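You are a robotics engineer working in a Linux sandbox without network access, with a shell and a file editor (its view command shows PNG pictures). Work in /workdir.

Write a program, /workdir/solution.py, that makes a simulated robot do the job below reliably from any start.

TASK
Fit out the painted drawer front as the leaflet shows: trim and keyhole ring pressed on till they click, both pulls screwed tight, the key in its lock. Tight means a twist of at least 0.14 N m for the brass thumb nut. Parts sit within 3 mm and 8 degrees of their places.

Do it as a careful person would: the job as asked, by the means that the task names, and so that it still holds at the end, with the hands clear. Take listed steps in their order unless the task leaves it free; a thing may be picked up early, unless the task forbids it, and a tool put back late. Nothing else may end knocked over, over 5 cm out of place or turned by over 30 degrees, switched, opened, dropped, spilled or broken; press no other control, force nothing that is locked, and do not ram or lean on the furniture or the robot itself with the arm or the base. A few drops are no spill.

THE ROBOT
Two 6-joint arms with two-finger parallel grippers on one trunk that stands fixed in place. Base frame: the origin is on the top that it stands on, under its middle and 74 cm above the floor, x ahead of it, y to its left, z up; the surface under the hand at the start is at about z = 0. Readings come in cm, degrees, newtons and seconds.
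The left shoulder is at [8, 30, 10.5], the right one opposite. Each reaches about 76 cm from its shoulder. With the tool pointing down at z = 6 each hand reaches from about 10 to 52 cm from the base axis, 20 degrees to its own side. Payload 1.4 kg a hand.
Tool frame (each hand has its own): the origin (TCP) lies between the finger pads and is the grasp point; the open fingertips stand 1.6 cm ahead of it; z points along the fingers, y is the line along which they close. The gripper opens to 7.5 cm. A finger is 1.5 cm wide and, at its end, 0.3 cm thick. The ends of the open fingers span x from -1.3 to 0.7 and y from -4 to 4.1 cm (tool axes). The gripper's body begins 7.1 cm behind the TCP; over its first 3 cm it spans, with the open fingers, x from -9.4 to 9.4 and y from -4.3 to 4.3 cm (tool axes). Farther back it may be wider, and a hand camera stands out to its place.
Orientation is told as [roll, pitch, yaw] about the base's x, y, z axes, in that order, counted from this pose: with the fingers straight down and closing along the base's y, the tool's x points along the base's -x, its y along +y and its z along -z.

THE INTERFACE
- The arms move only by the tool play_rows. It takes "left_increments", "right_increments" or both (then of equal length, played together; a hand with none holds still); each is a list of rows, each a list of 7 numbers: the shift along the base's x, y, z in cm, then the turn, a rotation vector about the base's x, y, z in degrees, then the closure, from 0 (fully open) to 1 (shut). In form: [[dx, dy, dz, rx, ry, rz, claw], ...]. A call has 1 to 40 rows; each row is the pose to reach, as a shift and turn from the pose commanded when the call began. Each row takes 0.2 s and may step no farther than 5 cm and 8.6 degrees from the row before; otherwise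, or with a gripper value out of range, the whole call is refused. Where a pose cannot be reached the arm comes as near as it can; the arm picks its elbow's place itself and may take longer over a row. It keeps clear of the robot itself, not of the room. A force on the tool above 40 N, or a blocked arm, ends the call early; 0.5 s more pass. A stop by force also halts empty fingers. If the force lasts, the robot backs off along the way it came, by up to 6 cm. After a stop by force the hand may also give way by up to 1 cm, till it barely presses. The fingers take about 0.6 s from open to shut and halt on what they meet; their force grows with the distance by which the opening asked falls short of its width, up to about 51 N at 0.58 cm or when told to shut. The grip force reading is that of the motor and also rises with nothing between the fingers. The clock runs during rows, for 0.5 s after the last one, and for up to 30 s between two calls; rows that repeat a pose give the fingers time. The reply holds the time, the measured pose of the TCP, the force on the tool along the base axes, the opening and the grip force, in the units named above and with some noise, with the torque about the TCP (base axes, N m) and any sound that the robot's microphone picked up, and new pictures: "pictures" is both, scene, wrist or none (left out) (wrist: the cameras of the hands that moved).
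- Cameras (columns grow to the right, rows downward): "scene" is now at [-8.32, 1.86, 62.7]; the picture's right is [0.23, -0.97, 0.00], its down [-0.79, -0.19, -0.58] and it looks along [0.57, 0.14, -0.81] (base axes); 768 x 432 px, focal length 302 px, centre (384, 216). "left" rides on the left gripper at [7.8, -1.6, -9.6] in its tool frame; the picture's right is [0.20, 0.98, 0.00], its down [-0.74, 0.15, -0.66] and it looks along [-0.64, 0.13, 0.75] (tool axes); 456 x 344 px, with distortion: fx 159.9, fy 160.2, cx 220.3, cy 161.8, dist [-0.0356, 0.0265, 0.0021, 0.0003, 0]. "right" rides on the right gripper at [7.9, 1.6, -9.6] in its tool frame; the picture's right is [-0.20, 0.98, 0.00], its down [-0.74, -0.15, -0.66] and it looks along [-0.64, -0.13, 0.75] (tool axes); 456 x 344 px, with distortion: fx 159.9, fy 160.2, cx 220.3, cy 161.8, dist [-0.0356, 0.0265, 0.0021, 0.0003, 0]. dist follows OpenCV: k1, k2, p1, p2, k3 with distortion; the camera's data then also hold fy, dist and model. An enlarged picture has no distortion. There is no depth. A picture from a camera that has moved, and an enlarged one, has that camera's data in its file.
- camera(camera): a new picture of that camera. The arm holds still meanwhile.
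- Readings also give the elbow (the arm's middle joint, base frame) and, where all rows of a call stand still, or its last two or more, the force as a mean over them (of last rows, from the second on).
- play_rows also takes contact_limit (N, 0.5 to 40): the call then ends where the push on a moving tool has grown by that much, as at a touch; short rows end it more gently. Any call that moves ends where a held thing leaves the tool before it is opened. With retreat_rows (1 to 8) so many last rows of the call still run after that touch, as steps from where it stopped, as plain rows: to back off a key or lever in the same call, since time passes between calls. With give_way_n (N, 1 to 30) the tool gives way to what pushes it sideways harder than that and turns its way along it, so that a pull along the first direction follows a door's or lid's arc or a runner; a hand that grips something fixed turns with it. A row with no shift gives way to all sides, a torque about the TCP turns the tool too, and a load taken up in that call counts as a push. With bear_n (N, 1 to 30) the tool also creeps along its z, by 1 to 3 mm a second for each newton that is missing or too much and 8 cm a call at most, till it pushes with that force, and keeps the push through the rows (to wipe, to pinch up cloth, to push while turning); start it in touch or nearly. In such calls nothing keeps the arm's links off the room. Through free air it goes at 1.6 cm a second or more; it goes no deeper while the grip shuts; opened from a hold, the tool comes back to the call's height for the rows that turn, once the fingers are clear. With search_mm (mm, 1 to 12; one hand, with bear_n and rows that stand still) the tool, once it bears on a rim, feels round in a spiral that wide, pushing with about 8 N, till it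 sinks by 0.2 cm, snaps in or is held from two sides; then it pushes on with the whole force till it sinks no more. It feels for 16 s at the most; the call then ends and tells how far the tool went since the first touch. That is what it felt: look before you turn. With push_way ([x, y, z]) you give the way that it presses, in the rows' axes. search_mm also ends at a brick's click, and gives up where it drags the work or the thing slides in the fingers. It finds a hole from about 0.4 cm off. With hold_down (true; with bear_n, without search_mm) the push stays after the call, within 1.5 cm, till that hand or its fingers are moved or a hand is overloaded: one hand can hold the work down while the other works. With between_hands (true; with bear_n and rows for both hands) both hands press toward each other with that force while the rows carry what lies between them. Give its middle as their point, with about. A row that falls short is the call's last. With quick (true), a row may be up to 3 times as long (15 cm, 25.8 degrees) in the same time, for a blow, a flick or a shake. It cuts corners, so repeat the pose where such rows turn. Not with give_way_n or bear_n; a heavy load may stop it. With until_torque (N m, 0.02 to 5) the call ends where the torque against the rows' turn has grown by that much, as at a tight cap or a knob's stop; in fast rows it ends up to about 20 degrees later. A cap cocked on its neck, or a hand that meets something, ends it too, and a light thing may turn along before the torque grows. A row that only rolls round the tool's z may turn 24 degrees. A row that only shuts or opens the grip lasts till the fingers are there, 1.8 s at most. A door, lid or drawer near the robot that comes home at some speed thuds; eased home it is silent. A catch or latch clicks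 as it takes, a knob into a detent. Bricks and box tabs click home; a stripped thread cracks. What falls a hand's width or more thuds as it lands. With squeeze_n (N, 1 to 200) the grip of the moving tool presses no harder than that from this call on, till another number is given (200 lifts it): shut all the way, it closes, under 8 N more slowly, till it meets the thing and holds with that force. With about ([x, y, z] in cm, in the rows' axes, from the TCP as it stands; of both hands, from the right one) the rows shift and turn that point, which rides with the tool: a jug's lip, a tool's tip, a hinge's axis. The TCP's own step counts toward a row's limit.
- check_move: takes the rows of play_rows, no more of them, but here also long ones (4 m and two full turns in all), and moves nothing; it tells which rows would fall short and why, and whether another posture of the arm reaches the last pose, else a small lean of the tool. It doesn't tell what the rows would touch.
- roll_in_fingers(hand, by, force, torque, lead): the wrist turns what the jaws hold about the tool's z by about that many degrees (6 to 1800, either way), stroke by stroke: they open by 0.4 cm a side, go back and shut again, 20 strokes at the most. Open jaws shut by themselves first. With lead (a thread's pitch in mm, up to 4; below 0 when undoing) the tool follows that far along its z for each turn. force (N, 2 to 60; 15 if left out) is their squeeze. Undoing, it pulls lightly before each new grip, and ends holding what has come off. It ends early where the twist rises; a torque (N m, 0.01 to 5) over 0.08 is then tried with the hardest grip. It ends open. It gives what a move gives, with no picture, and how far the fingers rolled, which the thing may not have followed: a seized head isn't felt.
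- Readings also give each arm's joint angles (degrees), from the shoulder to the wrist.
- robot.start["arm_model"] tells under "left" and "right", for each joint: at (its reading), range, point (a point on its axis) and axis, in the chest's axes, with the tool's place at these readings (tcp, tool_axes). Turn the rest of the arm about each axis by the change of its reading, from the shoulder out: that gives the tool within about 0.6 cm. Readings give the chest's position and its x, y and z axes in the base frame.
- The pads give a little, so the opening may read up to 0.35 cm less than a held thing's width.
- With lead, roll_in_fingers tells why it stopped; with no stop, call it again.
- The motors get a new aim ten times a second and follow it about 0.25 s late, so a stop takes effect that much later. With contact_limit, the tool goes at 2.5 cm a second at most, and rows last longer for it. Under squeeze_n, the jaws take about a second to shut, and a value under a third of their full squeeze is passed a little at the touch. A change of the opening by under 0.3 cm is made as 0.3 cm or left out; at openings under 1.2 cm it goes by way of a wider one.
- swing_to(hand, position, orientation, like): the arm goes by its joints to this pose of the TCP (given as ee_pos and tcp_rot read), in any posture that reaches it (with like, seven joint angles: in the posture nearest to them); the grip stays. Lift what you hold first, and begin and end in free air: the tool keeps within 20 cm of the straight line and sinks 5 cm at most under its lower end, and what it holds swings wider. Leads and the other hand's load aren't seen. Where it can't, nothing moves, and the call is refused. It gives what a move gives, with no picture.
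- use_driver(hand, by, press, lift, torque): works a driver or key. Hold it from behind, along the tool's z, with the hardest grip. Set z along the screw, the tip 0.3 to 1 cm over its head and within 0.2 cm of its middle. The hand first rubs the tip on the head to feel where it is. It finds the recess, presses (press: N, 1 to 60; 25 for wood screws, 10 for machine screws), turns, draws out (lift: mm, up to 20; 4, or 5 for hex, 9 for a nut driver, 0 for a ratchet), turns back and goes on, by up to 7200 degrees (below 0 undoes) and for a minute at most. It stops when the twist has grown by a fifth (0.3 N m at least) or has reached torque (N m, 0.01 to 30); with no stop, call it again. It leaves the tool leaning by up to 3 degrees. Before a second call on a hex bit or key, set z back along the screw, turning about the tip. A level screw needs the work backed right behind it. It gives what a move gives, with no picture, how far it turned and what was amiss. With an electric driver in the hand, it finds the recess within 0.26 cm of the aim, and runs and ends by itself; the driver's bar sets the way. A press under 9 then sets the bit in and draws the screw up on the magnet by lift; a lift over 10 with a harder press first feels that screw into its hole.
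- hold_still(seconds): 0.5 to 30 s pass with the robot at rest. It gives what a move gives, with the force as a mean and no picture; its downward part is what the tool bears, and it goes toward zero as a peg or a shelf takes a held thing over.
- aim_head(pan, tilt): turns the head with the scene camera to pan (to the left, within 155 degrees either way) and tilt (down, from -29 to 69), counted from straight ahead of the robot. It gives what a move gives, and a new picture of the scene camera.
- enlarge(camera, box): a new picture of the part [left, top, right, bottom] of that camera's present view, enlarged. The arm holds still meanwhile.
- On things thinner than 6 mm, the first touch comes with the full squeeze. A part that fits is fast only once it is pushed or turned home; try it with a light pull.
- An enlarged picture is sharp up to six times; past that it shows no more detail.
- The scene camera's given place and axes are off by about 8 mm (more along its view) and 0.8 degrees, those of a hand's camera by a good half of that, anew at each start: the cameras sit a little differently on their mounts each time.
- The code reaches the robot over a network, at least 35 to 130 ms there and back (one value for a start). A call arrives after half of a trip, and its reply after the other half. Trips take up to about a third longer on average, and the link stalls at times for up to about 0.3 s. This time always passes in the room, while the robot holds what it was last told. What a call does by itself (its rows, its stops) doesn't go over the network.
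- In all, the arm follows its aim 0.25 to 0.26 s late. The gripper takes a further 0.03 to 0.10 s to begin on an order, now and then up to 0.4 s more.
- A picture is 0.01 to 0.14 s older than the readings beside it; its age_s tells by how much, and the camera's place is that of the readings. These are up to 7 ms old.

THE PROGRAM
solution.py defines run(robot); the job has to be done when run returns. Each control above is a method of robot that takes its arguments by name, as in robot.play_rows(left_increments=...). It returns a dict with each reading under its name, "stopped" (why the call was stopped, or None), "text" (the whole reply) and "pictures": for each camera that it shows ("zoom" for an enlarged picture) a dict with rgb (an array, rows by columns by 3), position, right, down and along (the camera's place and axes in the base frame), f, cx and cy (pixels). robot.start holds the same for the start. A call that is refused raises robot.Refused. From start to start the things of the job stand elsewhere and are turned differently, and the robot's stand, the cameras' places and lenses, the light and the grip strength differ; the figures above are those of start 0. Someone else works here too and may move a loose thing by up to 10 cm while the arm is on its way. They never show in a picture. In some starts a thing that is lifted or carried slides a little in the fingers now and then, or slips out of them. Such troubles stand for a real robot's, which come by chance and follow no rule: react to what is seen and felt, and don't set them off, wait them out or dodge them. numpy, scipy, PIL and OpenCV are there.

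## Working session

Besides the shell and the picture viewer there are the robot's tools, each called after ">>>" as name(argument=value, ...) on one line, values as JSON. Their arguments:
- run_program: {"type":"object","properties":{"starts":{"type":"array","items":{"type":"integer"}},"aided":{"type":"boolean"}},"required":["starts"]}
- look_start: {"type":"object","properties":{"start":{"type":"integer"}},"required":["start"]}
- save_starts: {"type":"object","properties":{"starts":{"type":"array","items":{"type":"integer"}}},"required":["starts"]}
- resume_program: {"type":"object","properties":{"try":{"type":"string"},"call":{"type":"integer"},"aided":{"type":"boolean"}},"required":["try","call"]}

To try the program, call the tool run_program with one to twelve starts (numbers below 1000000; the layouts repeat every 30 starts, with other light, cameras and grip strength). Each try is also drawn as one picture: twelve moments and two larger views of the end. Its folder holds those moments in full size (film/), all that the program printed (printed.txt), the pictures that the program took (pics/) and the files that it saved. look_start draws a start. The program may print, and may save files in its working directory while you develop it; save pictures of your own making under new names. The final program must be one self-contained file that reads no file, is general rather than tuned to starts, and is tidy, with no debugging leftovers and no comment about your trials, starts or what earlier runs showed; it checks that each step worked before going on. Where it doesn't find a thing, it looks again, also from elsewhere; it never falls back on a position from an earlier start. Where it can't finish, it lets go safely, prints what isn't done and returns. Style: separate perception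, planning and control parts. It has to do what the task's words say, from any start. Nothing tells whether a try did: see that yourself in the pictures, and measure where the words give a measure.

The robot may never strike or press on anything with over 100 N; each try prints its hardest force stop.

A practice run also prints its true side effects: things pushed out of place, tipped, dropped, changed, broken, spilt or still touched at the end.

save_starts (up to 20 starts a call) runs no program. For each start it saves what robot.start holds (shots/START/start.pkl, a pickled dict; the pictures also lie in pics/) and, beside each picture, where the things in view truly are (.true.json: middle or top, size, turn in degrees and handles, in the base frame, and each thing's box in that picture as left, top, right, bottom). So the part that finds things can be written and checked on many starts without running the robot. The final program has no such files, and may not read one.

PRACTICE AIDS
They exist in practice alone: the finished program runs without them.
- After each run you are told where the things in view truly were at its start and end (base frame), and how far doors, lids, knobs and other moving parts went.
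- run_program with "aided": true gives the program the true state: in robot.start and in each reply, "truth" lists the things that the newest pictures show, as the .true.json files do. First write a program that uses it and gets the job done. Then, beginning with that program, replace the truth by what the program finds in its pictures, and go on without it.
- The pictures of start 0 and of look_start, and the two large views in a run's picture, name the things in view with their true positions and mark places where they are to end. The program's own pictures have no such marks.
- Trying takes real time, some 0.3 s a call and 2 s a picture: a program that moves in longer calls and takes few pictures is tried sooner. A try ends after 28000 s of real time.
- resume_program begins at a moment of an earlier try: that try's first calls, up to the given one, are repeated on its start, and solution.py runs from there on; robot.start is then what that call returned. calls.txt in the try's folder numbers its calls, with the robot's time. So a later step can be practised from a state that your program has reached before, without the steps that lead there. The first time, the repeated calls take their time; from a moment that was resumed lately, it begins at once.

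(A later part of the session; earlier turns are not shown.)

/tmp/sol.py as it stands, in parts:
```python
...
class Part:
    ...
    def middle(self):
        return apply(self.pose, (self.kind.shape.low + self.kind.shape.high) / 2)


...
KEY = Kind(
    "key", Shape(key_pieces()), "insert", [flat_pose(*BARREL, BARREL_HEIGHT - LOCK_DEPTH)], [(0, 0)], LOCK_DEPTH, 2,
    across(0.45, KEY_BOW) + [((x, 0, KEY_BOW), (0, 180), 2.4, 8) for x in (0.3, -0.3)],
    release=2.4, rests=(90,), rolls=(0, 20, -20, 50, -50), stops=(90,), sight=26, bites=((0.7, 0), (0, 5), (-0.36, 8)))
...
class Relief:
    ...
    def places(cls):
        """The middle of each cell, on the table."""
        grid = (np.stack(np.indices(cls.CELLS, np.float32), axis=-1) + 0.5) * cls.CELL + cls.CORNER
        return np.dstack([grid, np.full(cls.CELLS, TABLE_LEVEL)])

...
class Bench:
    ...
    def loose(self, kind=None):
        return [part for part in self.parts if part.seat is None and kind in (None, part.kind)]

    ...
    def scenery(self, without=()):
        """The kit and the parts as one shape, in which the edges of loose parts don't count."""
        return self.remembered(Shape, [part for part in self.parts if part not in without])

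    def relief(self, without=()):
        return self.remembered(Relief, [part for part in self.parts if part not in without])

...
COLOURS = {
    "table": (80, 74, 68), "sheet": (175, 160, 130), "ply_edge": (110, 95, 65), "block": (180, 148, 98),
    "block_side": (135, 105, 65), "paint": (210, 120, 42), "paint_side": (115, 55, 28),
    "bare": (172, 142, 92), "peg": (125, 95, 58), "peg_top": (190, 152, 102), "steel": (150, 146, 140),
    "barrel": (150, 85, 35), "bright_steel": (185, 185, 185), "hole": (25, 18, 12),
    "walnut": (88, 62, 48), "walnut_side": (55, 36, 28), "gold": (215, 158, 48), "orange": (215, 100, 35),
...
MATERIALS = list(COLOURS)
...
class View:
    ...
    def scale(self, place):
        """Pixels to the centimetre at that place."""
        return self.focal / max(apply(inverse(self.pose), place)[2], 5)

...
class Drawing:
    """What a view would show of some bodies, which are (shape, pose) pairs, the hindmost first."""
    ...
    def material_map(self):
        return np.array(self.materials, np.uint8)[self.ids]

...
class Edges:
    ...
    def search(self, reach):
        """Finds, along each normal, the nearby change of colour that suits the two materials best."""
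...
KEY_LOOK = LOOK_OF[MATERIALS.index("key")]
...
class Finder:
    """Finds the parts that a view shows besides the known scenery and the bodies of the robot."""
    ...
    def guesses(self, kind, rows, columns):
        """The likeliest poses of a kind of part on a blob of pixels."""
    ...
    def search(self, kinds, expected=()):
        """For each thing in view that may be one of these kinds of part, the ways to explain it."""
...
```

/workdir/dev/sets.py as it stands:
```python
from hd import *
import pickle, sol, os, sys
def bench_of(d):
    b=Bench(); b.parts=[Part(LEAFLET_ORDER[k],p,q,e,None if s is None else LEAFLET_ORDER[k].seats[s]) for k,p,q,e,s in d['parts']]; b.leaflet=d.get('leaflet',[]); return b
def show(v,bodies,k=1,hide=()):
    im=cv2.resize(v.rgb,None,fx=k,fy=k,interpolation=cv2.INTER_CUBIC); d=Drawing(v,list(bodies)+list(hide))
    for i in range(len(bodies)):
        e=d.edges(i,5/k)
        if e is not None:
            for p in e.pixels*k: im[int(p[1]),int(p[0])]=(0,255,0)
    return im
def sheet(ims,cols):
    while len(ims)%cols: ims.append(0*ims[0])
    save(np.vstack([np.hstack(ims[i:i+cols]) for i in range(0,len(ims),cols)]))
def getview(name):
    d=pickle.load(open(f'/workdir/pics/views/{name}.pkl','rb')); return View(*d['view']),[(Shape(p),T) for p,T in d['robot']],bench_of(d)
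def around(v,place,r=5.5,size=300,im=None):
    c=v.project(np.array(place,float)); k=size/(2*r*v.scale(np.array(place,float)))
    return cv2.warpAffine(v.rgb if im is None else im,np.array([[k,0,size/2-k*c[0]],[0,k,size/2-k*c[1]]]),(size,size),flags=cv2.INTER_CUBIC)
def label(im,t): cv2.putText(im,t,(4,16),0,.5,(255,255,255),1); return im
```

```bash
cd /workdir && cat src/p30*.py
```

```text
# ======================================================================================
# Perception: fitting the models to pictures
# ======================================================================================

COLOURS = {
    "table": (80, 74, 68), "sheet": (175, 160, 130), "ply_edge": (110, 95, 65), "block": (180, 148, 98),
    "block_side": (135, 105, 65), "paint": (210, 120, 42), "paint_side": (115, 55, 28),
    "bare": (172, 142, 92), "peg": (125, 95, 58), "peg_top": (190, 152, 102), "steel": (150, 146, 140),
    "barrel": (150, 85, 35), "bright_steel": (185, 185, 185), "hole": (25, 18, 12),
    "walnut": (88, 62, 48), "walnut_side": (55, 36, 28), "gold": (215, 158, 48), "orange": (215, 100, 35),
    "teal": (45, 128, 112), "teal_side": (28, 85, 72), "brass": (140, 100, 32), "brass_face": (150, 110, 36),
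    "bore": (85, 60, 22), "key": (125, 118, 105), "key_face": (125, 112, 90), "key_rim": (125, 118, 105),
    "finger": (45, 44, 42), "paper": (190, 180, 165),
}
MATERIALS = list(COLOURS)
MIRRORING = ("key", "key_face", "key_rim")
SHINY = (*MIRRORING, "brass", "brass_face", "bore", "steel", "barrel")
GROUNDS = ("table", "sheet", "block", "paint", "bare")
BRASS_TINT = np.array([0.25, 0.75, -0.2])
NEAR_PLANE, EDGE_SPACING = 0.5, 2.7


def tones(rgb):
    """Two hue measures and a brightness; their differences hardly depend on the light."""
    logs = np.log(np.asarray(rgb, np.float32) + 8)
    red, green, blue = logs[..., 0], logs[..., 1], logs[..., 2]
    return np.stack([red - green, (red + green) / 2 - blue, 0.15 * red + 0.25 * green + 0.1 * blue], axis=-1)


def contrast(inner, outer):
    """The change of tones across an edge; zero where shine makes it unsure. Brass walls mirror the ground."""
    if inner == "brass" and outer in GROUNDS:
        return -BRASS_TINT
    change = tones(COLOURS[outer]) - tones(COLOURS[inner])
    unsure = inner in MIRRORING or np.linalg.norm(change) < 0.45 and (inner in SHINY or outer in SHINY)
    return 0 * change if unsure else change


CONTRASTS = np.array([[contrast(inner, outer) for outer in MATERIALS] for inner in MATERIALS])


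class View:
    """A picture without distortion, and the pose of its camera."""

    def __init__(self, rgb, focal, centre, pose):
        self.rgb, self.focal, self.centre, self.pose = rgb, focal, np.asarray(centre, float), pose
        self.size = np.array(rgb.shape[1::-1])

    def smooth(self):
        return cv2.GaussianBlur(self.rgb.astype(np.float32), (0, 0), 0.7)

    def halved(self):
        width, height = self.size // 2
        rgb = cv2.resize(self.rgb[:2 * height, :2 * width], (width, height), interpolation=cv2.INTER_AREA)
        return View(rgb, self.focal / 2, self.centre / 2, self.pose)

    def cropped(self, low, high):
        return View(self.rgb[low[1]:high[1], low[0]:high[0]], self.focal, self.centre - low, self.pose)

    def window(self, points, margin):
        """The corners of the part of the picture that shows the points."""
        pixels = self.project(points)
        low = np.clip(pixels.min(axis=0) - margin, 0, self.size - 8).astype(int)
        return low, np.clip(pixels.max(axis=0) + margin, low + 8, self.size).astype(int)

    def pixels(self, in_camera):
        return self.centre + self.focal * in_camera[..., :2] / np.maximum(in_camera[..., 2:], 1e-3)

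    def project(self, points):
        return self.pixels(apply(inverse(self.pose), points))

    def scale(self, place):
        """Pixels to the centimetre at that place."""
        return self.focal / max(apply(inverse(self.pose), place)[2], 5)

    def rays(self, pixels):
        slopes = (np.asarray(pixels, float) - self.centre) / self.focal
        return np.concatenate([slopes, np.ones_like(slopes[..., :1])], axis=-1) @ self.pose[:3, :3].T

    def on_level(self, pixels, z):
        """Where the rays through the pixels meet the level z."""
        rays = self.rays(pixels)
        return self.pose[:3, 3] + rays * (z - self.pose[2, 3]) / np.minimum(rays[..., 2:], -1e-3)

    def inside(self, pixels, margin=0):
        return np.all((pixels >= margin) & (pixels < self.size - margin), axis=-1)

    def shows(self, points):
        return self.inside(self.project(points)).all()

    def sample(self, pixels, image=None):
        grid = (pixels - 0.5).astype(np.float32)
        return cv2.remap(self.smooth if image is None else image, grid[..., 0], grid[..., 1], cv2.INTER_LINEAR,
                         borderMode=cv2.BORDER_REPLICATE)

    def limits(self):
        """Planes (normal, offset) in the camera's frame that bound what it shows, with a small margin."""
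        low, high = (-20 - self.centre) / self.focal, (self.size + 20 - self.centre) / self.focal
        return np.array([[0, 0, 1, -NEAR_PLANE], [1, 0, -low[0], 0], [0, 1, -low[1], 0],
                         [-1, 0, high[0], 0], [0, -1, high[1], 0]])


def clip_polygon(points, planes):
    for plane in planes:
        side = points @ plane[:3] + plane[3]
        if len(points) == 0 or side.min() >= 0:
            continue
        after, side_after = np.roll(points, -1, axis=0), np.roll(side, -1)
        crosses = (side >= 0) != (side_after >= 0)
        share = side / np.where(crosses, side - side_after, 1)
        both = np.stack([points, points + share[:, None] * (after - points)], axis=1)
        points = both[np.c_[side >= 0, crosses]]
    return points


class Drawing:
    """What a view would show of some bodies, which are (shape, pose) pairs, the hindmost first."""

    def __init__(self, view, bodies, under=None):
        self.view, self.under = view, under
        self.ids = np.zeros(view.rgb.shape[:2], np.int32) if under is None else under.ids.copy()
        self.materials = [MATERIALS.index("table")] if under is None else list(under.materials)
        self.levels = [TABLE_LEVEL] if under is None else list(under.levels)
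        self.planes = [np.r_[Z_AXIS, -np.inf]] if under is None else list(under.planes)
        self.outlines = [self.draw(shape, pose) for shape, pose in bodies]

    def draw(self, shape, pose):
        view, planes, outlines = self.view, self.view.limits(), []
        to_camera = inverse(view.pose) @ pose
        if np.any((apply(to_camera, shape.corners) @ planes[:, :3].T + planes[:, 3]).max(axis=0) < 0):
            return outlines
        points = apply(to_camera, shape.points)
        sides = points @ planes[:, :3].T + planes[:, 3]
        hidden = (np.maximum.reduceat(sides, shape.ends[:-1]) < 0).any(axis=1)
        cut = (np.minimum.reduceat(sides, shape.ends[:-1]) < 0).any(axis=1)
        levels = np.minimum.reduceat(apply(pose, shape.points)[:, 2], shape.ends[:-1])
        normals = shape.normals @ pose[:3, :3].T
        fronts = np.where(normals.any(axis=1, keepdims=True), np.c_[normals, (normals * apply(pose, shape.middles)).sum(axis=1)],
                          np.c_[np.tile(Z_AXIS, (len(levels), 1)), levels])
        for index in shape.painting_order(inverse(to_camera)[:3, 3]):
            if hidden[index]:
                continue
            piece, outline = shape.pieces[index], points[shape.ends[index]:shape.ends[index + 1]]
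            if piece.normal is None:
                outline = outline[outline[:, 2] > NEAR_PLANE]
                outline = outline[cv2.convexHull(view.pixels(outline).astype(np.float32), returnPoints=False)[:, 0]]
            if cut[index]:
                outline = clip_polygon(outline, planes)
            if len(outline) < 3:
                continue
            pixels = view.pixels(outline)
            if cv2.contourArea(pixels.astype(np.float32), True) < 0:
                outline, pixels = outline[::-1], pixels[::-1]
            cv2.fillPoly(self.ids, [np.round((pixels - 0.5) * 16).astype(np.int32)], len(self.materials), shift=4)
            outlines.append((len(self.materials), piece.weight, outline))
            self.materials.append(MATERIALS.index(piece.material))
            self.levels.append(levels[index])
            self.planes.append(fronts[index])
        return outlines

    def material_map(self):
        return np.array(self.materials, np.uint8)[self.ids]

    def level_map(self):
        """The least height that what each pixel shows may have."""
        return np.array(self.levels, np.float32)[self.ids]

    def edges(self, body, spacing):
        """Evenly spaced samples of a body's visible edges between different materials."""
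        view, outlines = self.view, [o for o in self.outlines[body] if o[1] > 0]
        if not outlines:
            return None
        starts = np.vstack([o[2] for o in outlines])
        ends = np.vstack([np.roll(o[2], -1, axis=0) for o in outlines])
        owner = np.repeat(np.arange(len(outlines)), [len(o[2]) for o in outlines])
        run = view.pixels(ends) - view.pixels(starts)
        length = np.linalg.norm(run, axis=1) + 1e-9
        total = np.cumsum(length)
        marks = np.arange(spacing / 2, total[-1], spacing)
        index = np.searchsorted(total, marks)
        share = (1 - (total[index] - marks) / length[index])[:, None]
        near, far = (1 - share) / starts[index, 2:], share / ends[index, 2:]
        points = (near * starts[index] + far * ends[index]) / (near + far)
        normals = run[index, ::-1] * [1, -1] / length[index, None]
        pixels = view.pixels(points)
        keep = view.inside(pixels, 4)
        points, normals, pixels, owner = points[keep], normals[keep], pixels[keep], owner[index][keep]
        inner, outer = (self.ids[tuple((pixels + side * normals).astype(int).T[::-1])] for side in (-1.5, 1.8))
        ids, materials = np.array([o[0] for o in outlines])[owner], np.array(self.materials)
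        points = apply(view.pose, points)
        keep = (inner == ids) & (outer < ids) & (materials[inner] != materials[outer])
        if self.under is not None:
            planes = np.array(self.planes)[self.under.ids[tuple(pixels.astype(int).T[::-1])]]
            keep &= (points * planes[:, :3]).sum(axis=1) > planes[:, 3] - 0.4
        if not keep.any():
            return None
        return Edges(view, points[keep], pixels[keep], normals[keep], materials[inner[keep]],
                     materials[outer[keep]], np.array([o[1] for o in outlines])[owner[keep]])


@dataclass
class Edges:
    """Edge samples of a model in one view, and how far from them the picture shows its edges."""
    view: View
    points: np.ndarray
    pixels: np.ndarray
    normals: np.ndarray
    inner: np.ndarray
    outer: np.ndarray
    weights: np.ndarray
    offsets: np.ndarray = None
    strengths: np.ndarray = None

    def search(self, reach):
        """Finds, along each normal, the nearby change of colour that suits the two materials best."""
        stride = max(0.5, reach / 14)
        steps = np.arange(-np.ceil(reach / stride) - 3, np.ceil(reach / stride) + 4) * stride
        lines = self.pixels[:, None] + steps[None, :, None] * self.normals[:, None]
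        along = self.normals[:, None, ::-1] * [1, -1] * max(1.0, stride)
        colour = sum(self.view.sample(lines + side * along) for side in (-1, 0, 1)) / 3
        tone = tones(colour)
        change = tone[:, 4:] - tone[:, :-4]
        expected = CONTRASTS[self.inner, self.outer]
        size = np.linalg.norm(expected, axis=1, keepdims=True)
        unsure = size == 0
        magnitude = np.linalg.norm(change, axis=2)
        matching = np.einsum("nsk,nk->ns", change, expected / np.maximum(size, 1e-6))
        response = np.where(unsure, magnitude, np.maximum(matching, 0) ** 2 / (magnitude + 1e-6))
        middle, rows = steps[2:-2], np.arange(len(lines))
        peaks = (response[:, 1:-1] >= response[:, :-2]) & (response[:, 1:-1] > response[:, 2:])
        best = 1 + np.argmax(peaks * response[:, 1:-1] * np.exp(-0.5 * (middle[1:-1] / (0.7 * reach)) ** 2), axis=1)
        self.strengths = peaks[rows, best - 1] * response[rows, best] / np.where(unsure, 0.3, 0.6 * size)[:, 0]
        self.offsets = middle[best] + stride * self.centre_of_change(colour, best + 2)
        self.strengths *= self.view.inside(self.pixels + self.offsets[:, None] * self.normals, 2)
        return self

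    @staticmethod
    def centre_of_change(colour, index):
        """Where, counted from the index, each line of colours is half way through its change."""
        window = np.clip(index[:, None] + np.arange(-3, 4), 0, colour.shape[1] - 1)
        local = colour[np.arange(len(colour))[:, None], window]
        slope = np.maximum(np.einsum("nsk,nk->ns", np.diff(local, axis=1), local[:, -1] - local[:, 0]), 0) ** 2
        return slope @ (np.arange(6) - 2.5) / (slope.sum(axis=1) + 1e-9)

    def trust(self):
        return self.weights * np.clip((self.strengths - 0.12) / 0.4, 0, 1)

    def linearised(self, change, origin):
        """Residuals in pixels once the body has undergone a change, and their slopes for a further step."""
        view, points = self.view, apply(change, self.points)
        in_camera = apply(inverse(view.pose), points)
        residuals = ((view.pixels(in_camera) - self.pixels) * self.normals).sum(axis=1) - self.offsets
        slope = np.c_[self.normals, -(self.normals * in_camera[:, :2]).sum(axis=1) / in_camera[:, 2]]
        slope = slope * (view.focal / in_camera[:, 2:]) @ view.pose[:3, :3].T
        return residuals, np.c_[slope, np.radians(np.cross(points - origin, slope))]


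@dataclass
class Fit:
    pose: np.ndarray
    covariance: np.ndarray
    match: float = 0.0      # the share of the model's edge samples that the pictures bear out
    samples: float = 0.0

    def outdoes(self, other):
        """Whether clearly more edges speak for this fit; one that hides the shape matches well with few."""
        gain = (self.match - 0.25) * self.samples - (other.match - 0.25) * other.samples
        return self.match > 0.5 and gain > max(0.12 * other.samples, 6)


def spread(shift, turn, axes=np.eye(3), lever=np.zeros(3)):
    """The covariance of a pose that may shift along and turn about the axes, about a point a lever away."""
    mixing = np.zeros((6, 6))
    mixing[:3, :3] = axes * shift
    mixing[3:, 3:] = axes * turn
    mixing[:3, 3:] = np.radians(np.cross(lever, mixing[3:, 3:].T)).T
    return mixing @ mixing.T


def fit_shape(views, shape, prior, covariance, width, behind=(), in_front=(), enough=0.0, tries=8):
    """Moves a shape until its edges lie on those of the views, which at first may be `width` pixels off.

    It is drawn toward the prior pose as firmly as the covariance says. Until the match is good enough,
    it is tried again from other poses round about.
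    """
    grounds = [Drawing(view, behind) for view in views]
    steps = np.random.default_rng(0).multivariate_normal(np.zeros(6), covariance, tries - 1)
    fits = []
    for step in (np.zeros(6), *steps):
        fits.append(settle(grounds, shape, nudged(prior, step), prior, covariance, width / (1.5 if fits else 1), in_front))
        if fits[-1].match >= enough:
            break
    return max(fits, key=lambda fit: fit.match)


def settle(grounds, shape, pose, prior, covariance, width, in_front):
    """One fit from a first pose, with edge searches that narrow step by step."""
    firmness = np.linalg.inv(covariance)
    finest = max(ground.view.focal for ground in grounds)
    for reach in [reach for reach in (40, 28, 20, 14, 9, 6) if reach <= width] + [4, 3, 2]:
        found = [Drawing(ground.view, [(shape, pose), *in_front], ground).edges(0, EDGE_SPACING) for ground in grounds]
        found = [edges.search(max(2.0, reach * edges.view.focal / finest)) for edges in found if edges is not None]
        if not found:
            return Fit(prior, covariance)
        drawn = inverse(pose)
        widths = np.concatenate([np.full(len(e.points), max(2.0, reach * e.view.focal / finest)) for e in found])
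        trust = np.concatenate([e.trust() for e in found])
        for narrowing in (0.8, 0.6, 0.45, 0.3, 0.3):
            residuals, slopes = map(np.concatenate, zip(*(e.linearised(pose @ drawn, pose[:3, 3]) for e in found)))
            weights = trust / (1 + (residuals / (narrowing * widths)) ** 2) ** 2 / (0.45 * widths) ** 2
            normal = slopes.T @ (slopes * weights[:, None]) + firmness
            step = np.linalg.solve(normal, firmness @ step_between(pose, prior) - slopes.T @ (weights * residuals))
            pose = nudged(pose, step)
    counted = np.concatenate([e.weights for e in found])
    match = (np.minimum(2 * trust, counted) / (1 + (residuals / 1.2) ** 4)).sum() / (counted.sum() + 1)
    return Fit(pose, np.linalg.inv(normal), match, counted.sum())
```

```bash
cd /workdir/dev && cat hd.py | head -30; cat > t.py <<'E'
from sets import *
import sol
for name,place in (('028_45@1372',(12.4,-5.9,-2)),('028_66@1267',(10.3,-5.6,-2)),('028_41@1580',(16.2,-30,-3))):
    v,robot,b=getview(name)
    print(name,'loose',[(p.kind.name,np.round(p.middle(),1).tolist(),round(p.quality,2)) for p in b.loose()], 'focal',round(v.focal),'scale',round(v.scale(np.array(place,float)),1))
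    f=Finder(v,b.scenery(b.loose(KEY)),b.relief(b.loose(KEY)),robot)
    oe=f.explain
    def ex(kinds,rows,cols):
        r=oe(kinds,rows,cols)
        pl=f.places[rows,cols].mean(axis=0)
        g=f.guesses(KEY,rows,cols)
        print('  blob',np.round(pl,1),len(rows),round(len(rows)/f.coarse.scale(pl)**2,2),'guess',[round(x[1],2) for x in g],[(round(p.quality,2),np.round(p.middle(),1).tolist()) for p in r[:2]])
        return r
    f.explain=ex
    f.search([KEY])
E
python3 t.py
```

```text
"""offline head data of run 16"""
from tools import *
import json

def truth_of(s):
    th={}
    for f in glob.glob(f'/workdir/shots/{s}/pics/*.true.json'):
        j=json.load(open(f)); j=j['things'] if isinstance(j,dict) else j
        for t in j: th[(t['name'],tuple(t['centre']))]=t
    th=list(th.values()); k=np.mean([t['centre'] for t in th if 'plate' in t['name']],0)+[7.2,0,0]; k[2]=3.4
    return k,th
def mosaic16(s):
    L=load(16,s); p=[o for n,k,o in L if n=='aim_head'][1]['pictures']['scene']
    Z=[o['pictures']['zoom'] for n,k,o in L if k.get('camera')=='scene']
    f=3*p['f']; c=3*np.array([p['cx'],p['cy']]); im=cv2.resize(p['rgb'],None,fx=3,fy=3,interpolation=cv2.INTER_CUBIC); lo=[];hi=[]
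    for z in sorted(Z,key=lambda z:z['f']):
        k=f/z['f']; o=c-k*np.array([z['cx'],z['cy']]); M=np.array([[k,0,o[0]+.5*k-.5],[0,k,o[1]+.5*k-.5]])
        w=cv2.warpAffine(z['rgb'],M,im.shape[1::-1],flags=cv2.INTER_CUBIC,borderMode=cv2.BORDER_REPLICATE); m=cv2.warpAffine(np.ones(z['rgb'].shape[:2],'u1'),M,im.shape[1::-1],flags=cv2.INTER_NEAREST)>0
        im[m]=w[m]; lo.append(o); hi.append(o+k*np.array([768,432]))
    lo=np.maximum(np.min(lo,0),0).astype(int); hi=np.max(hi,0).astype(int)
    o=[o for n,k,o in L if n=='aim_head'][1]
    return View(im[lo[1]:hi[1],lo[0]:hi[0]].copy(),f,c-lo,cam_pose(p)),L,o
028_45@1372 loose [] focal 320 scale 11.5
  blob [ 8.6 33.  -2. ] 112 6.03 guess [np.float32(0.21), np.float32(0.2), np.float32(0.12), np.float32(0.14), np.float32(0.17), np.float32(0.12), np.float32(0.16), np.float32(0.14), np.float32(0.2), np.float32(0.14), np.float32(0.13), np.float32(0.17), np.float32(0.11), np.float32(0.13), np.float32(0.08), np.float32(0.14), np.float32(0.12), np.float32(0.09), np.float32(0.13), np.float32(0.15)] []
  blob [  2.7 -20.1   0. ] 349 2.83 guess [np.float32(-0.07), np.float32(-0.08), np.float32(-0.07), np.float32(-0.08), np.float32(-0.04), np.float32(-0.05), np.float32(-0.06), np.float32(-0.07), np.float32(-0.05), np.float32(-0.05), np.float32(-0.06), np.float32(-0.05), np.float32(-0.02), np.float32(-0.03), np.float32(-0.03), np.float32(-0.04), np.float32(-0.05), np.float32(-0.07), np.float32(-0.05), np.float32(-0.06)] []
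  blob [ 5.8 -7.4  0. ] 81 1.39 guess [np.float32(-0.04), np.float32(-0.05), np.float32(-0.06), np.float32(-0.06), np.float32(-0.07), np.float32(-0.07), np.float32(-0.08), np.float32(-0.09), np.float32(0.02), np.float32(-0.01), np.float32(-0.02), np.float32(-0.03), np.float32(-0.03), np.float32(-0.04), np.float32(-0.08), np.float32(-0.08), np.float32(0.03), np.float32(-0.01), np.float32(-0.01), np.float32(-0.01)] []
  blob [ 2.8 -7.1 -0. ] 100 1.36 guess [np.float32(-0.06), np.float32(-0.06), np.float32(-0.07), np.float32(-0.08), np.float32(-0.05), np.float32(-0.06), np.float32(-0.06), np.float32(-0.08), np.float32(-0.03), np.float32(-0.03), np.float32(-0.04), np.float32(-0.05), np.float32(-0.06), np.float32(-0.06), np.float32(-0.07), np.float32(-0.07), np.float32(0.0), np.float32(-0.0), np.float32(-0.02), np.float32(-0.03)] []
  blob [ 18.5 -12.4  -2. ] 34 1.24 guess [np.float32(0.0), np.float32(0.0), np.float32(0.0), np.float32(-0.0), np.float32(0.0), np.float32(0.0), np.float32(0.0), np.float32(-0.0), np.float32(0.0), np.float32(0.0), np.float32(0.0), np.float32(0.0), np.float32(0.0), np.float32(0.0), np.float32(0.0), np.float32(-0.0), np.float32(0.0), np.float32(0.0), np.float32(-0.0), np.float32(-0.0)] []
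028_66@1267 loose [] focal 320 scale 13.1
  blob [  5.9 -52.3  -3.4] 635 30.36 guess [np.float32(0.17), np.float32(0.22), np.float32(0.16), np.float32(0.2), np.float32(0.19), np.float32(0.2), np.float32(0.18), np.float32(0.2), np.float32(0.18), np.float32(0.17), np.float32(0.17), np.float32(0.17), np.float32(0.19), np.float32(0.19), np.float32(0.19), np.float32(0.19), np.float32(0.17), np.float32(0.18), np.float32(0.17), np.float32(0.19)] []
  blob [ 2.8 -7.4  0. ] 173 2.21 guess [np.float32(-0.05), np.float32(-0.06), np.float32(-0.07), np.float32(-0.07), np.float32(-0.06), np.float32(-0.07), np.float32(-0.07), np.float32(-0.08), np.float32(-0.03), np.float32(-0.03), np.float32(-0.04), np.float32(-0.05), np.float32(-0.02), np.float32(-0.03), np.float32(-0.03), np.float32(-0.06), np.float32(0.01), np.float32(0.01), np.float32(0.0), np.float32(-0.02)] []
  blob [11.  -3.9 -2. ] 84 1.95 guess [np.float32(0.14), np.float32(0.12), np.float32(0.14), np.float32(0.13), np.float32(0.13), np.float32(0.15), np.float32(0.12), np.float32(0.11), np.float32(0.12), np.float32(0.12), np.float32(0.12), np.float32(0.11), np.float32(0.11), np.float32(0.11), np.float32(0.1), np.float32(0.1), np.float32(0.13), np.float32(0.27), np.float32(0.13), np.float32(0.12)] []
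  blob [ 18.6 -12.5  -2. ] 35 1.44 guess [np.float32(-0.0), np.float32(-0.0), np.float32(-0.0), np.float32(-0.0), np.float32(0.0), np.float32(-0.0), np.float32(-0.0), np.float32(-0.0), np.float32(0.0), np.float32(-0.0), np.float32(-0.0), np.float32(-0.0), np.float32(0.0), np.float32(0.0), np.float32(0.0), np.float32(-0.0), np.float32(0.0), np.float32(0.0), np.float32(0.0), np.float32(-0.0)] []
028_41@1580 loose [('key', [16.4, -27.8, 1.0], 1.0)] focal 320 scale 16.6
  blob [  8.8 -52.3  -3.4] 2061 19.68 guess [np.float32(0.17), np.float32(0.19), np.float32(0.21), np.float32(0.17), np.float32(0.17), np.float32(0.17), np.float32(0.16), np.float32(0.21), np.float32(0.21), np.float32(0.18), np.float32(0.2), np.float32(0.15), np.float32(0.15), np.float32(0.15), np.float32(0.14), np.float32(0.19), np.float32(0.16), np.float32(0.17), np.float32(0.2), np.float32(0.1)] []
  blob [ 33.8 -22.9  -3.4] 49 2.18 guess [np.float32(0.48), np.float32(0.49), np.float32(0.49), np.float32(0.44), np.float32(0.49), np.float32(0.48), np.float32(0.43), np.float32(0.37), np.float32(0.55), np.float32(0.38), np.float32(0.36), np.float32(0.49), np.float32(0.48), np.float32(0.3), np.float32(0.44), np.float32(0.3), np.float32(0.38), np.float32(0.37), np.float32(0.28), np.float32(0.37)] []
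  blob [ 16.8 -30.9  -2. ] 100 1.46 guess [np.float32(-0.19), np.float32(-0.27), np.float32(-0.31), np.float32(-0.39), np.float32(-0.03), np.float32(-0.27), np.float32(-0.28), np.float32(-0.41), np.float32(-0.28), np.float32(-0.28), np.float32(-0.29), np.float32(-0.36), np.float32(0.08), np.float32(0.08), np.float32(0.07), np.float32(-0.22), np.float32(0.08), np.float32(0.04), np.float32(-0.05), np.float32(-0.1)] []
```

```bash
cd /workdir/dev && cat > t.py <<'E'
from sets import *
import sol
ims=[]
for name,place in (('028_45@1372',(12.4,-5.9,-2)),('028_66@1267',(10.3,-5.6,-2)),('028_41@1580',(16.2,-30,-2))):
    v,robot,b=getview(name)
    f=Finder(v,b.scenery(b.loose(KEY)),b.relief(b.loose(KEY)),robot)
    ims.append(around(v,place,6,400))
    o=np.dstack([(f.odds[KEY_LOOK]*127+128).astype('u1')]*3)
    ims.append(around(f.coarse,place,6,400,o))
    d=Drawing(f.coarse,f.scenery+robot); m=np.array([COLOURS[x] for x in MATERIALS],'u1')[d.material_map()]
    ims.append(around(f.coarse,place,6,400,m))
sheet(ims,3)
E
python3 t.py; sed -n 1,200p ../src/p25_kit.py | grep -n "def key_pieces" -A22
```

```text
120:def key_pieces():
121-    bow = moved(washer(1.2, 0.55, 0.5, "key_rim", "key_face"), make_pose(rotation(90 * Y_AXIS), (-0.25, 0, KEY_BOW)))
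122-    shaft = lathe([(0.12, 0), (0.23, 0.15), (0.23, KEY_BOW - 1.19)], "key")
123-    return shaft + [Piece(piece.points, piece.material, piece.normal, KEY_BOW) for piece in bow]
124-
125-
126-def leaflet_points(shares, widths):
127-    """Points of the leaning leaflet, from its foot (share 0) up to its head (share 1)."""
128-    return np.multiply.outer(shares, 31 * rotation(LEAFLET_LEAN * Y_AXIS)[:, 2]) + np.multiply.outer(widths, 21.2 * Y_AXIS)
129-
130-
131-def leaflet_pieces():
132-    """The leaflet, a little enlarged, as a flight of narrow strips."""
133-    return [Piece(leaflet_points(share + np.array([-1, -1, 1, 1]) / 60, np.array([-1, 1, 1, -1]) * 1.03), "paper",
134-                  rotation(LEAFLET_LEAN * Y_AXIS) @ -X_AXIS, -8, 0) for share in np.linspace(0, 1, 41)]
135-
136-
137-KIT = Shape(sheet_pieces() + board_pieces())
138-
139-OPEN_GAP, FINGERTIP = 7.5, 1.45
140-FINGER_TIP = [(0.62, 0, 1.38), (0.57, 0.294, 1.38), (-0.51, 0, 1.385), (-0.51, 0.294, 1.385)]
141-FINGER_WAIST = [(-0.03, 0, -1.33), (0.61, 0.769, -1.34), (-1.77, 0, -0.04), (-1.77, 0.615, -0.04)]
142-FINGER_ROOT = [(-0.73, 0.271, -4.94), (0.665, 2.458, -5.41), (-5.39, 0.271, -3.92), (-5.39, 1.966, -3.92)]
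```

View /workdir/pics/o.png

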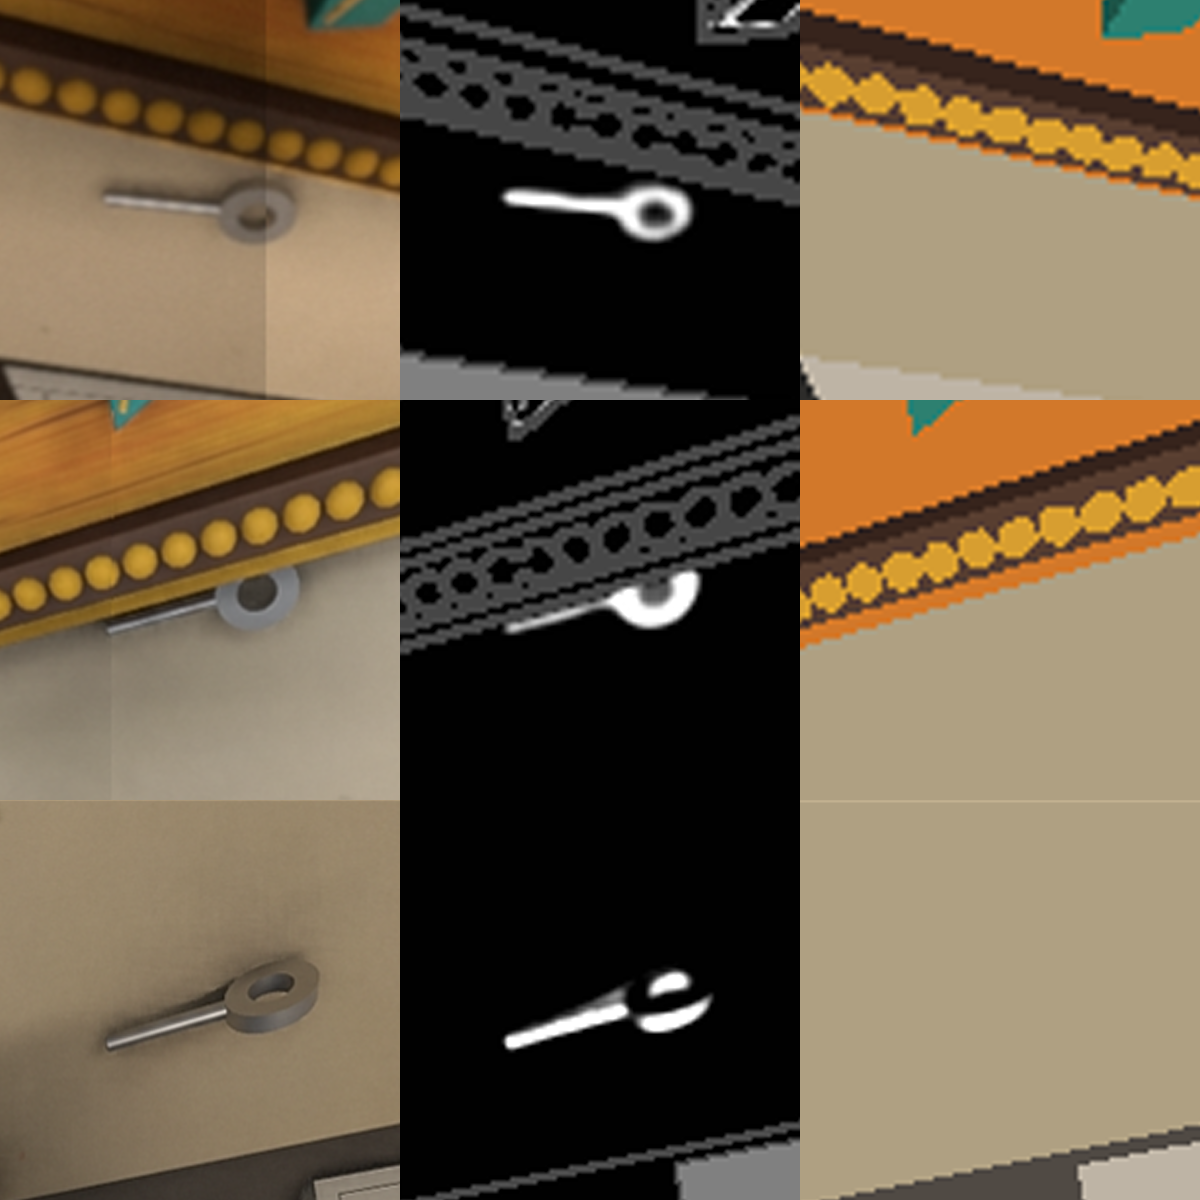

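```bash
cd /workdir/dev && cat keytest2.py; ls ../pics/views | grep -E "028_(62|66|49|46|45|43|42|41)" | sed 's/028_//;s/.pkl//' | tr '\n' ' '; cat sub.py
```

```text
from sets import *
import time
search=sol.Finder.search
sol.Finder.search=lambda s,kinds,*a: search(s,[KEY],*a)
names=sorted((os.path.basename(f)[:-4] for f in glob.glob('../pics/views/027_3[1-6]*.pkl')),key=lambda n:(n[:6],int(n[7:])))
if len(sys.argv)>1: names=names[int(sys.argv[1])::2]
for n in names:
    v,r,b=getview(n); b.parts=[p for p in b.parts if p.kind is not KEY]; b.refuted=[]
    t=time.time(); f=Finder(v,b.scenery(),b.relief(),r)
    th=search(f,[KEY],[p for p in (Part(KEY,s) for s in KEY_SOCKETS) if v.shows(p.outline())])
    print(n,'s%.0f'%v.focal,'%.0fs'%(time.time()-t),*['%s t%.0f r%.0f q%.2f'%(p.middle().round(1),tilt_of(p.pose),np.degrees(np.arcsin(p.pose[2,1])),p.quality) for p in (x[0] for x in th) if p.quality>.3])
41@1580 41@1583 41@1587 41@1595 41@1603 41@1609 41@1615 41@708 41@744 41@750 41@757 41@764 41@770 41@776 41@782 41@788 41@794 41@800 42@1762 42@1768 42@1774 42@1780 42@1786 42@518 42@524 42@530 42@536 42@542 42@548 42@554 42@560 43@1199 43@1203 43@1207 43@1215 43@1223 43@1226 43@1230 43@1238 43@1241 43@1245 43@1249 43@1257 45@1046 45@1050 45@1058 45@1066 45@1072 45@1078 45@1084 45@1090 45@1096 45@1372 45@1380 45@1386 45@1392 45@1398 45@1404 45@1410 45@699 46@1032 46@1036 46@1044 46@1047 46@1051 46@1883 46@1889 46@1895 46@1902 46@1908 46@1915 49@1289 49@1294 49@1298 49@1307 49@1315 49@1318 49@1322 49@1330 49@1336 62@1256 62@1262 62@1268 62@1274 62@1281 62@1287 62@1294 62@1300 62@1577 62@1583 62@1589 62@1595 62@1601 62@1607 62@920 66@1267 66@1275 66@1281 66@1287 66@1293 66@1300 66@1306 66@1313 66@1319 def sub(path,a,b,n=1):
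    if not path.startswith(('src','dev','/')):
        import glob; path=glob.glob(f'/workdir/src/{path}*.py')[0]
    s=open(path).read(); assert s.count(a)>=1,(path,a)
    if n==1: assert s.count(a)==1,(path,a,s.count(a))
    open(path,'w').write(s.replace(a,b))
```

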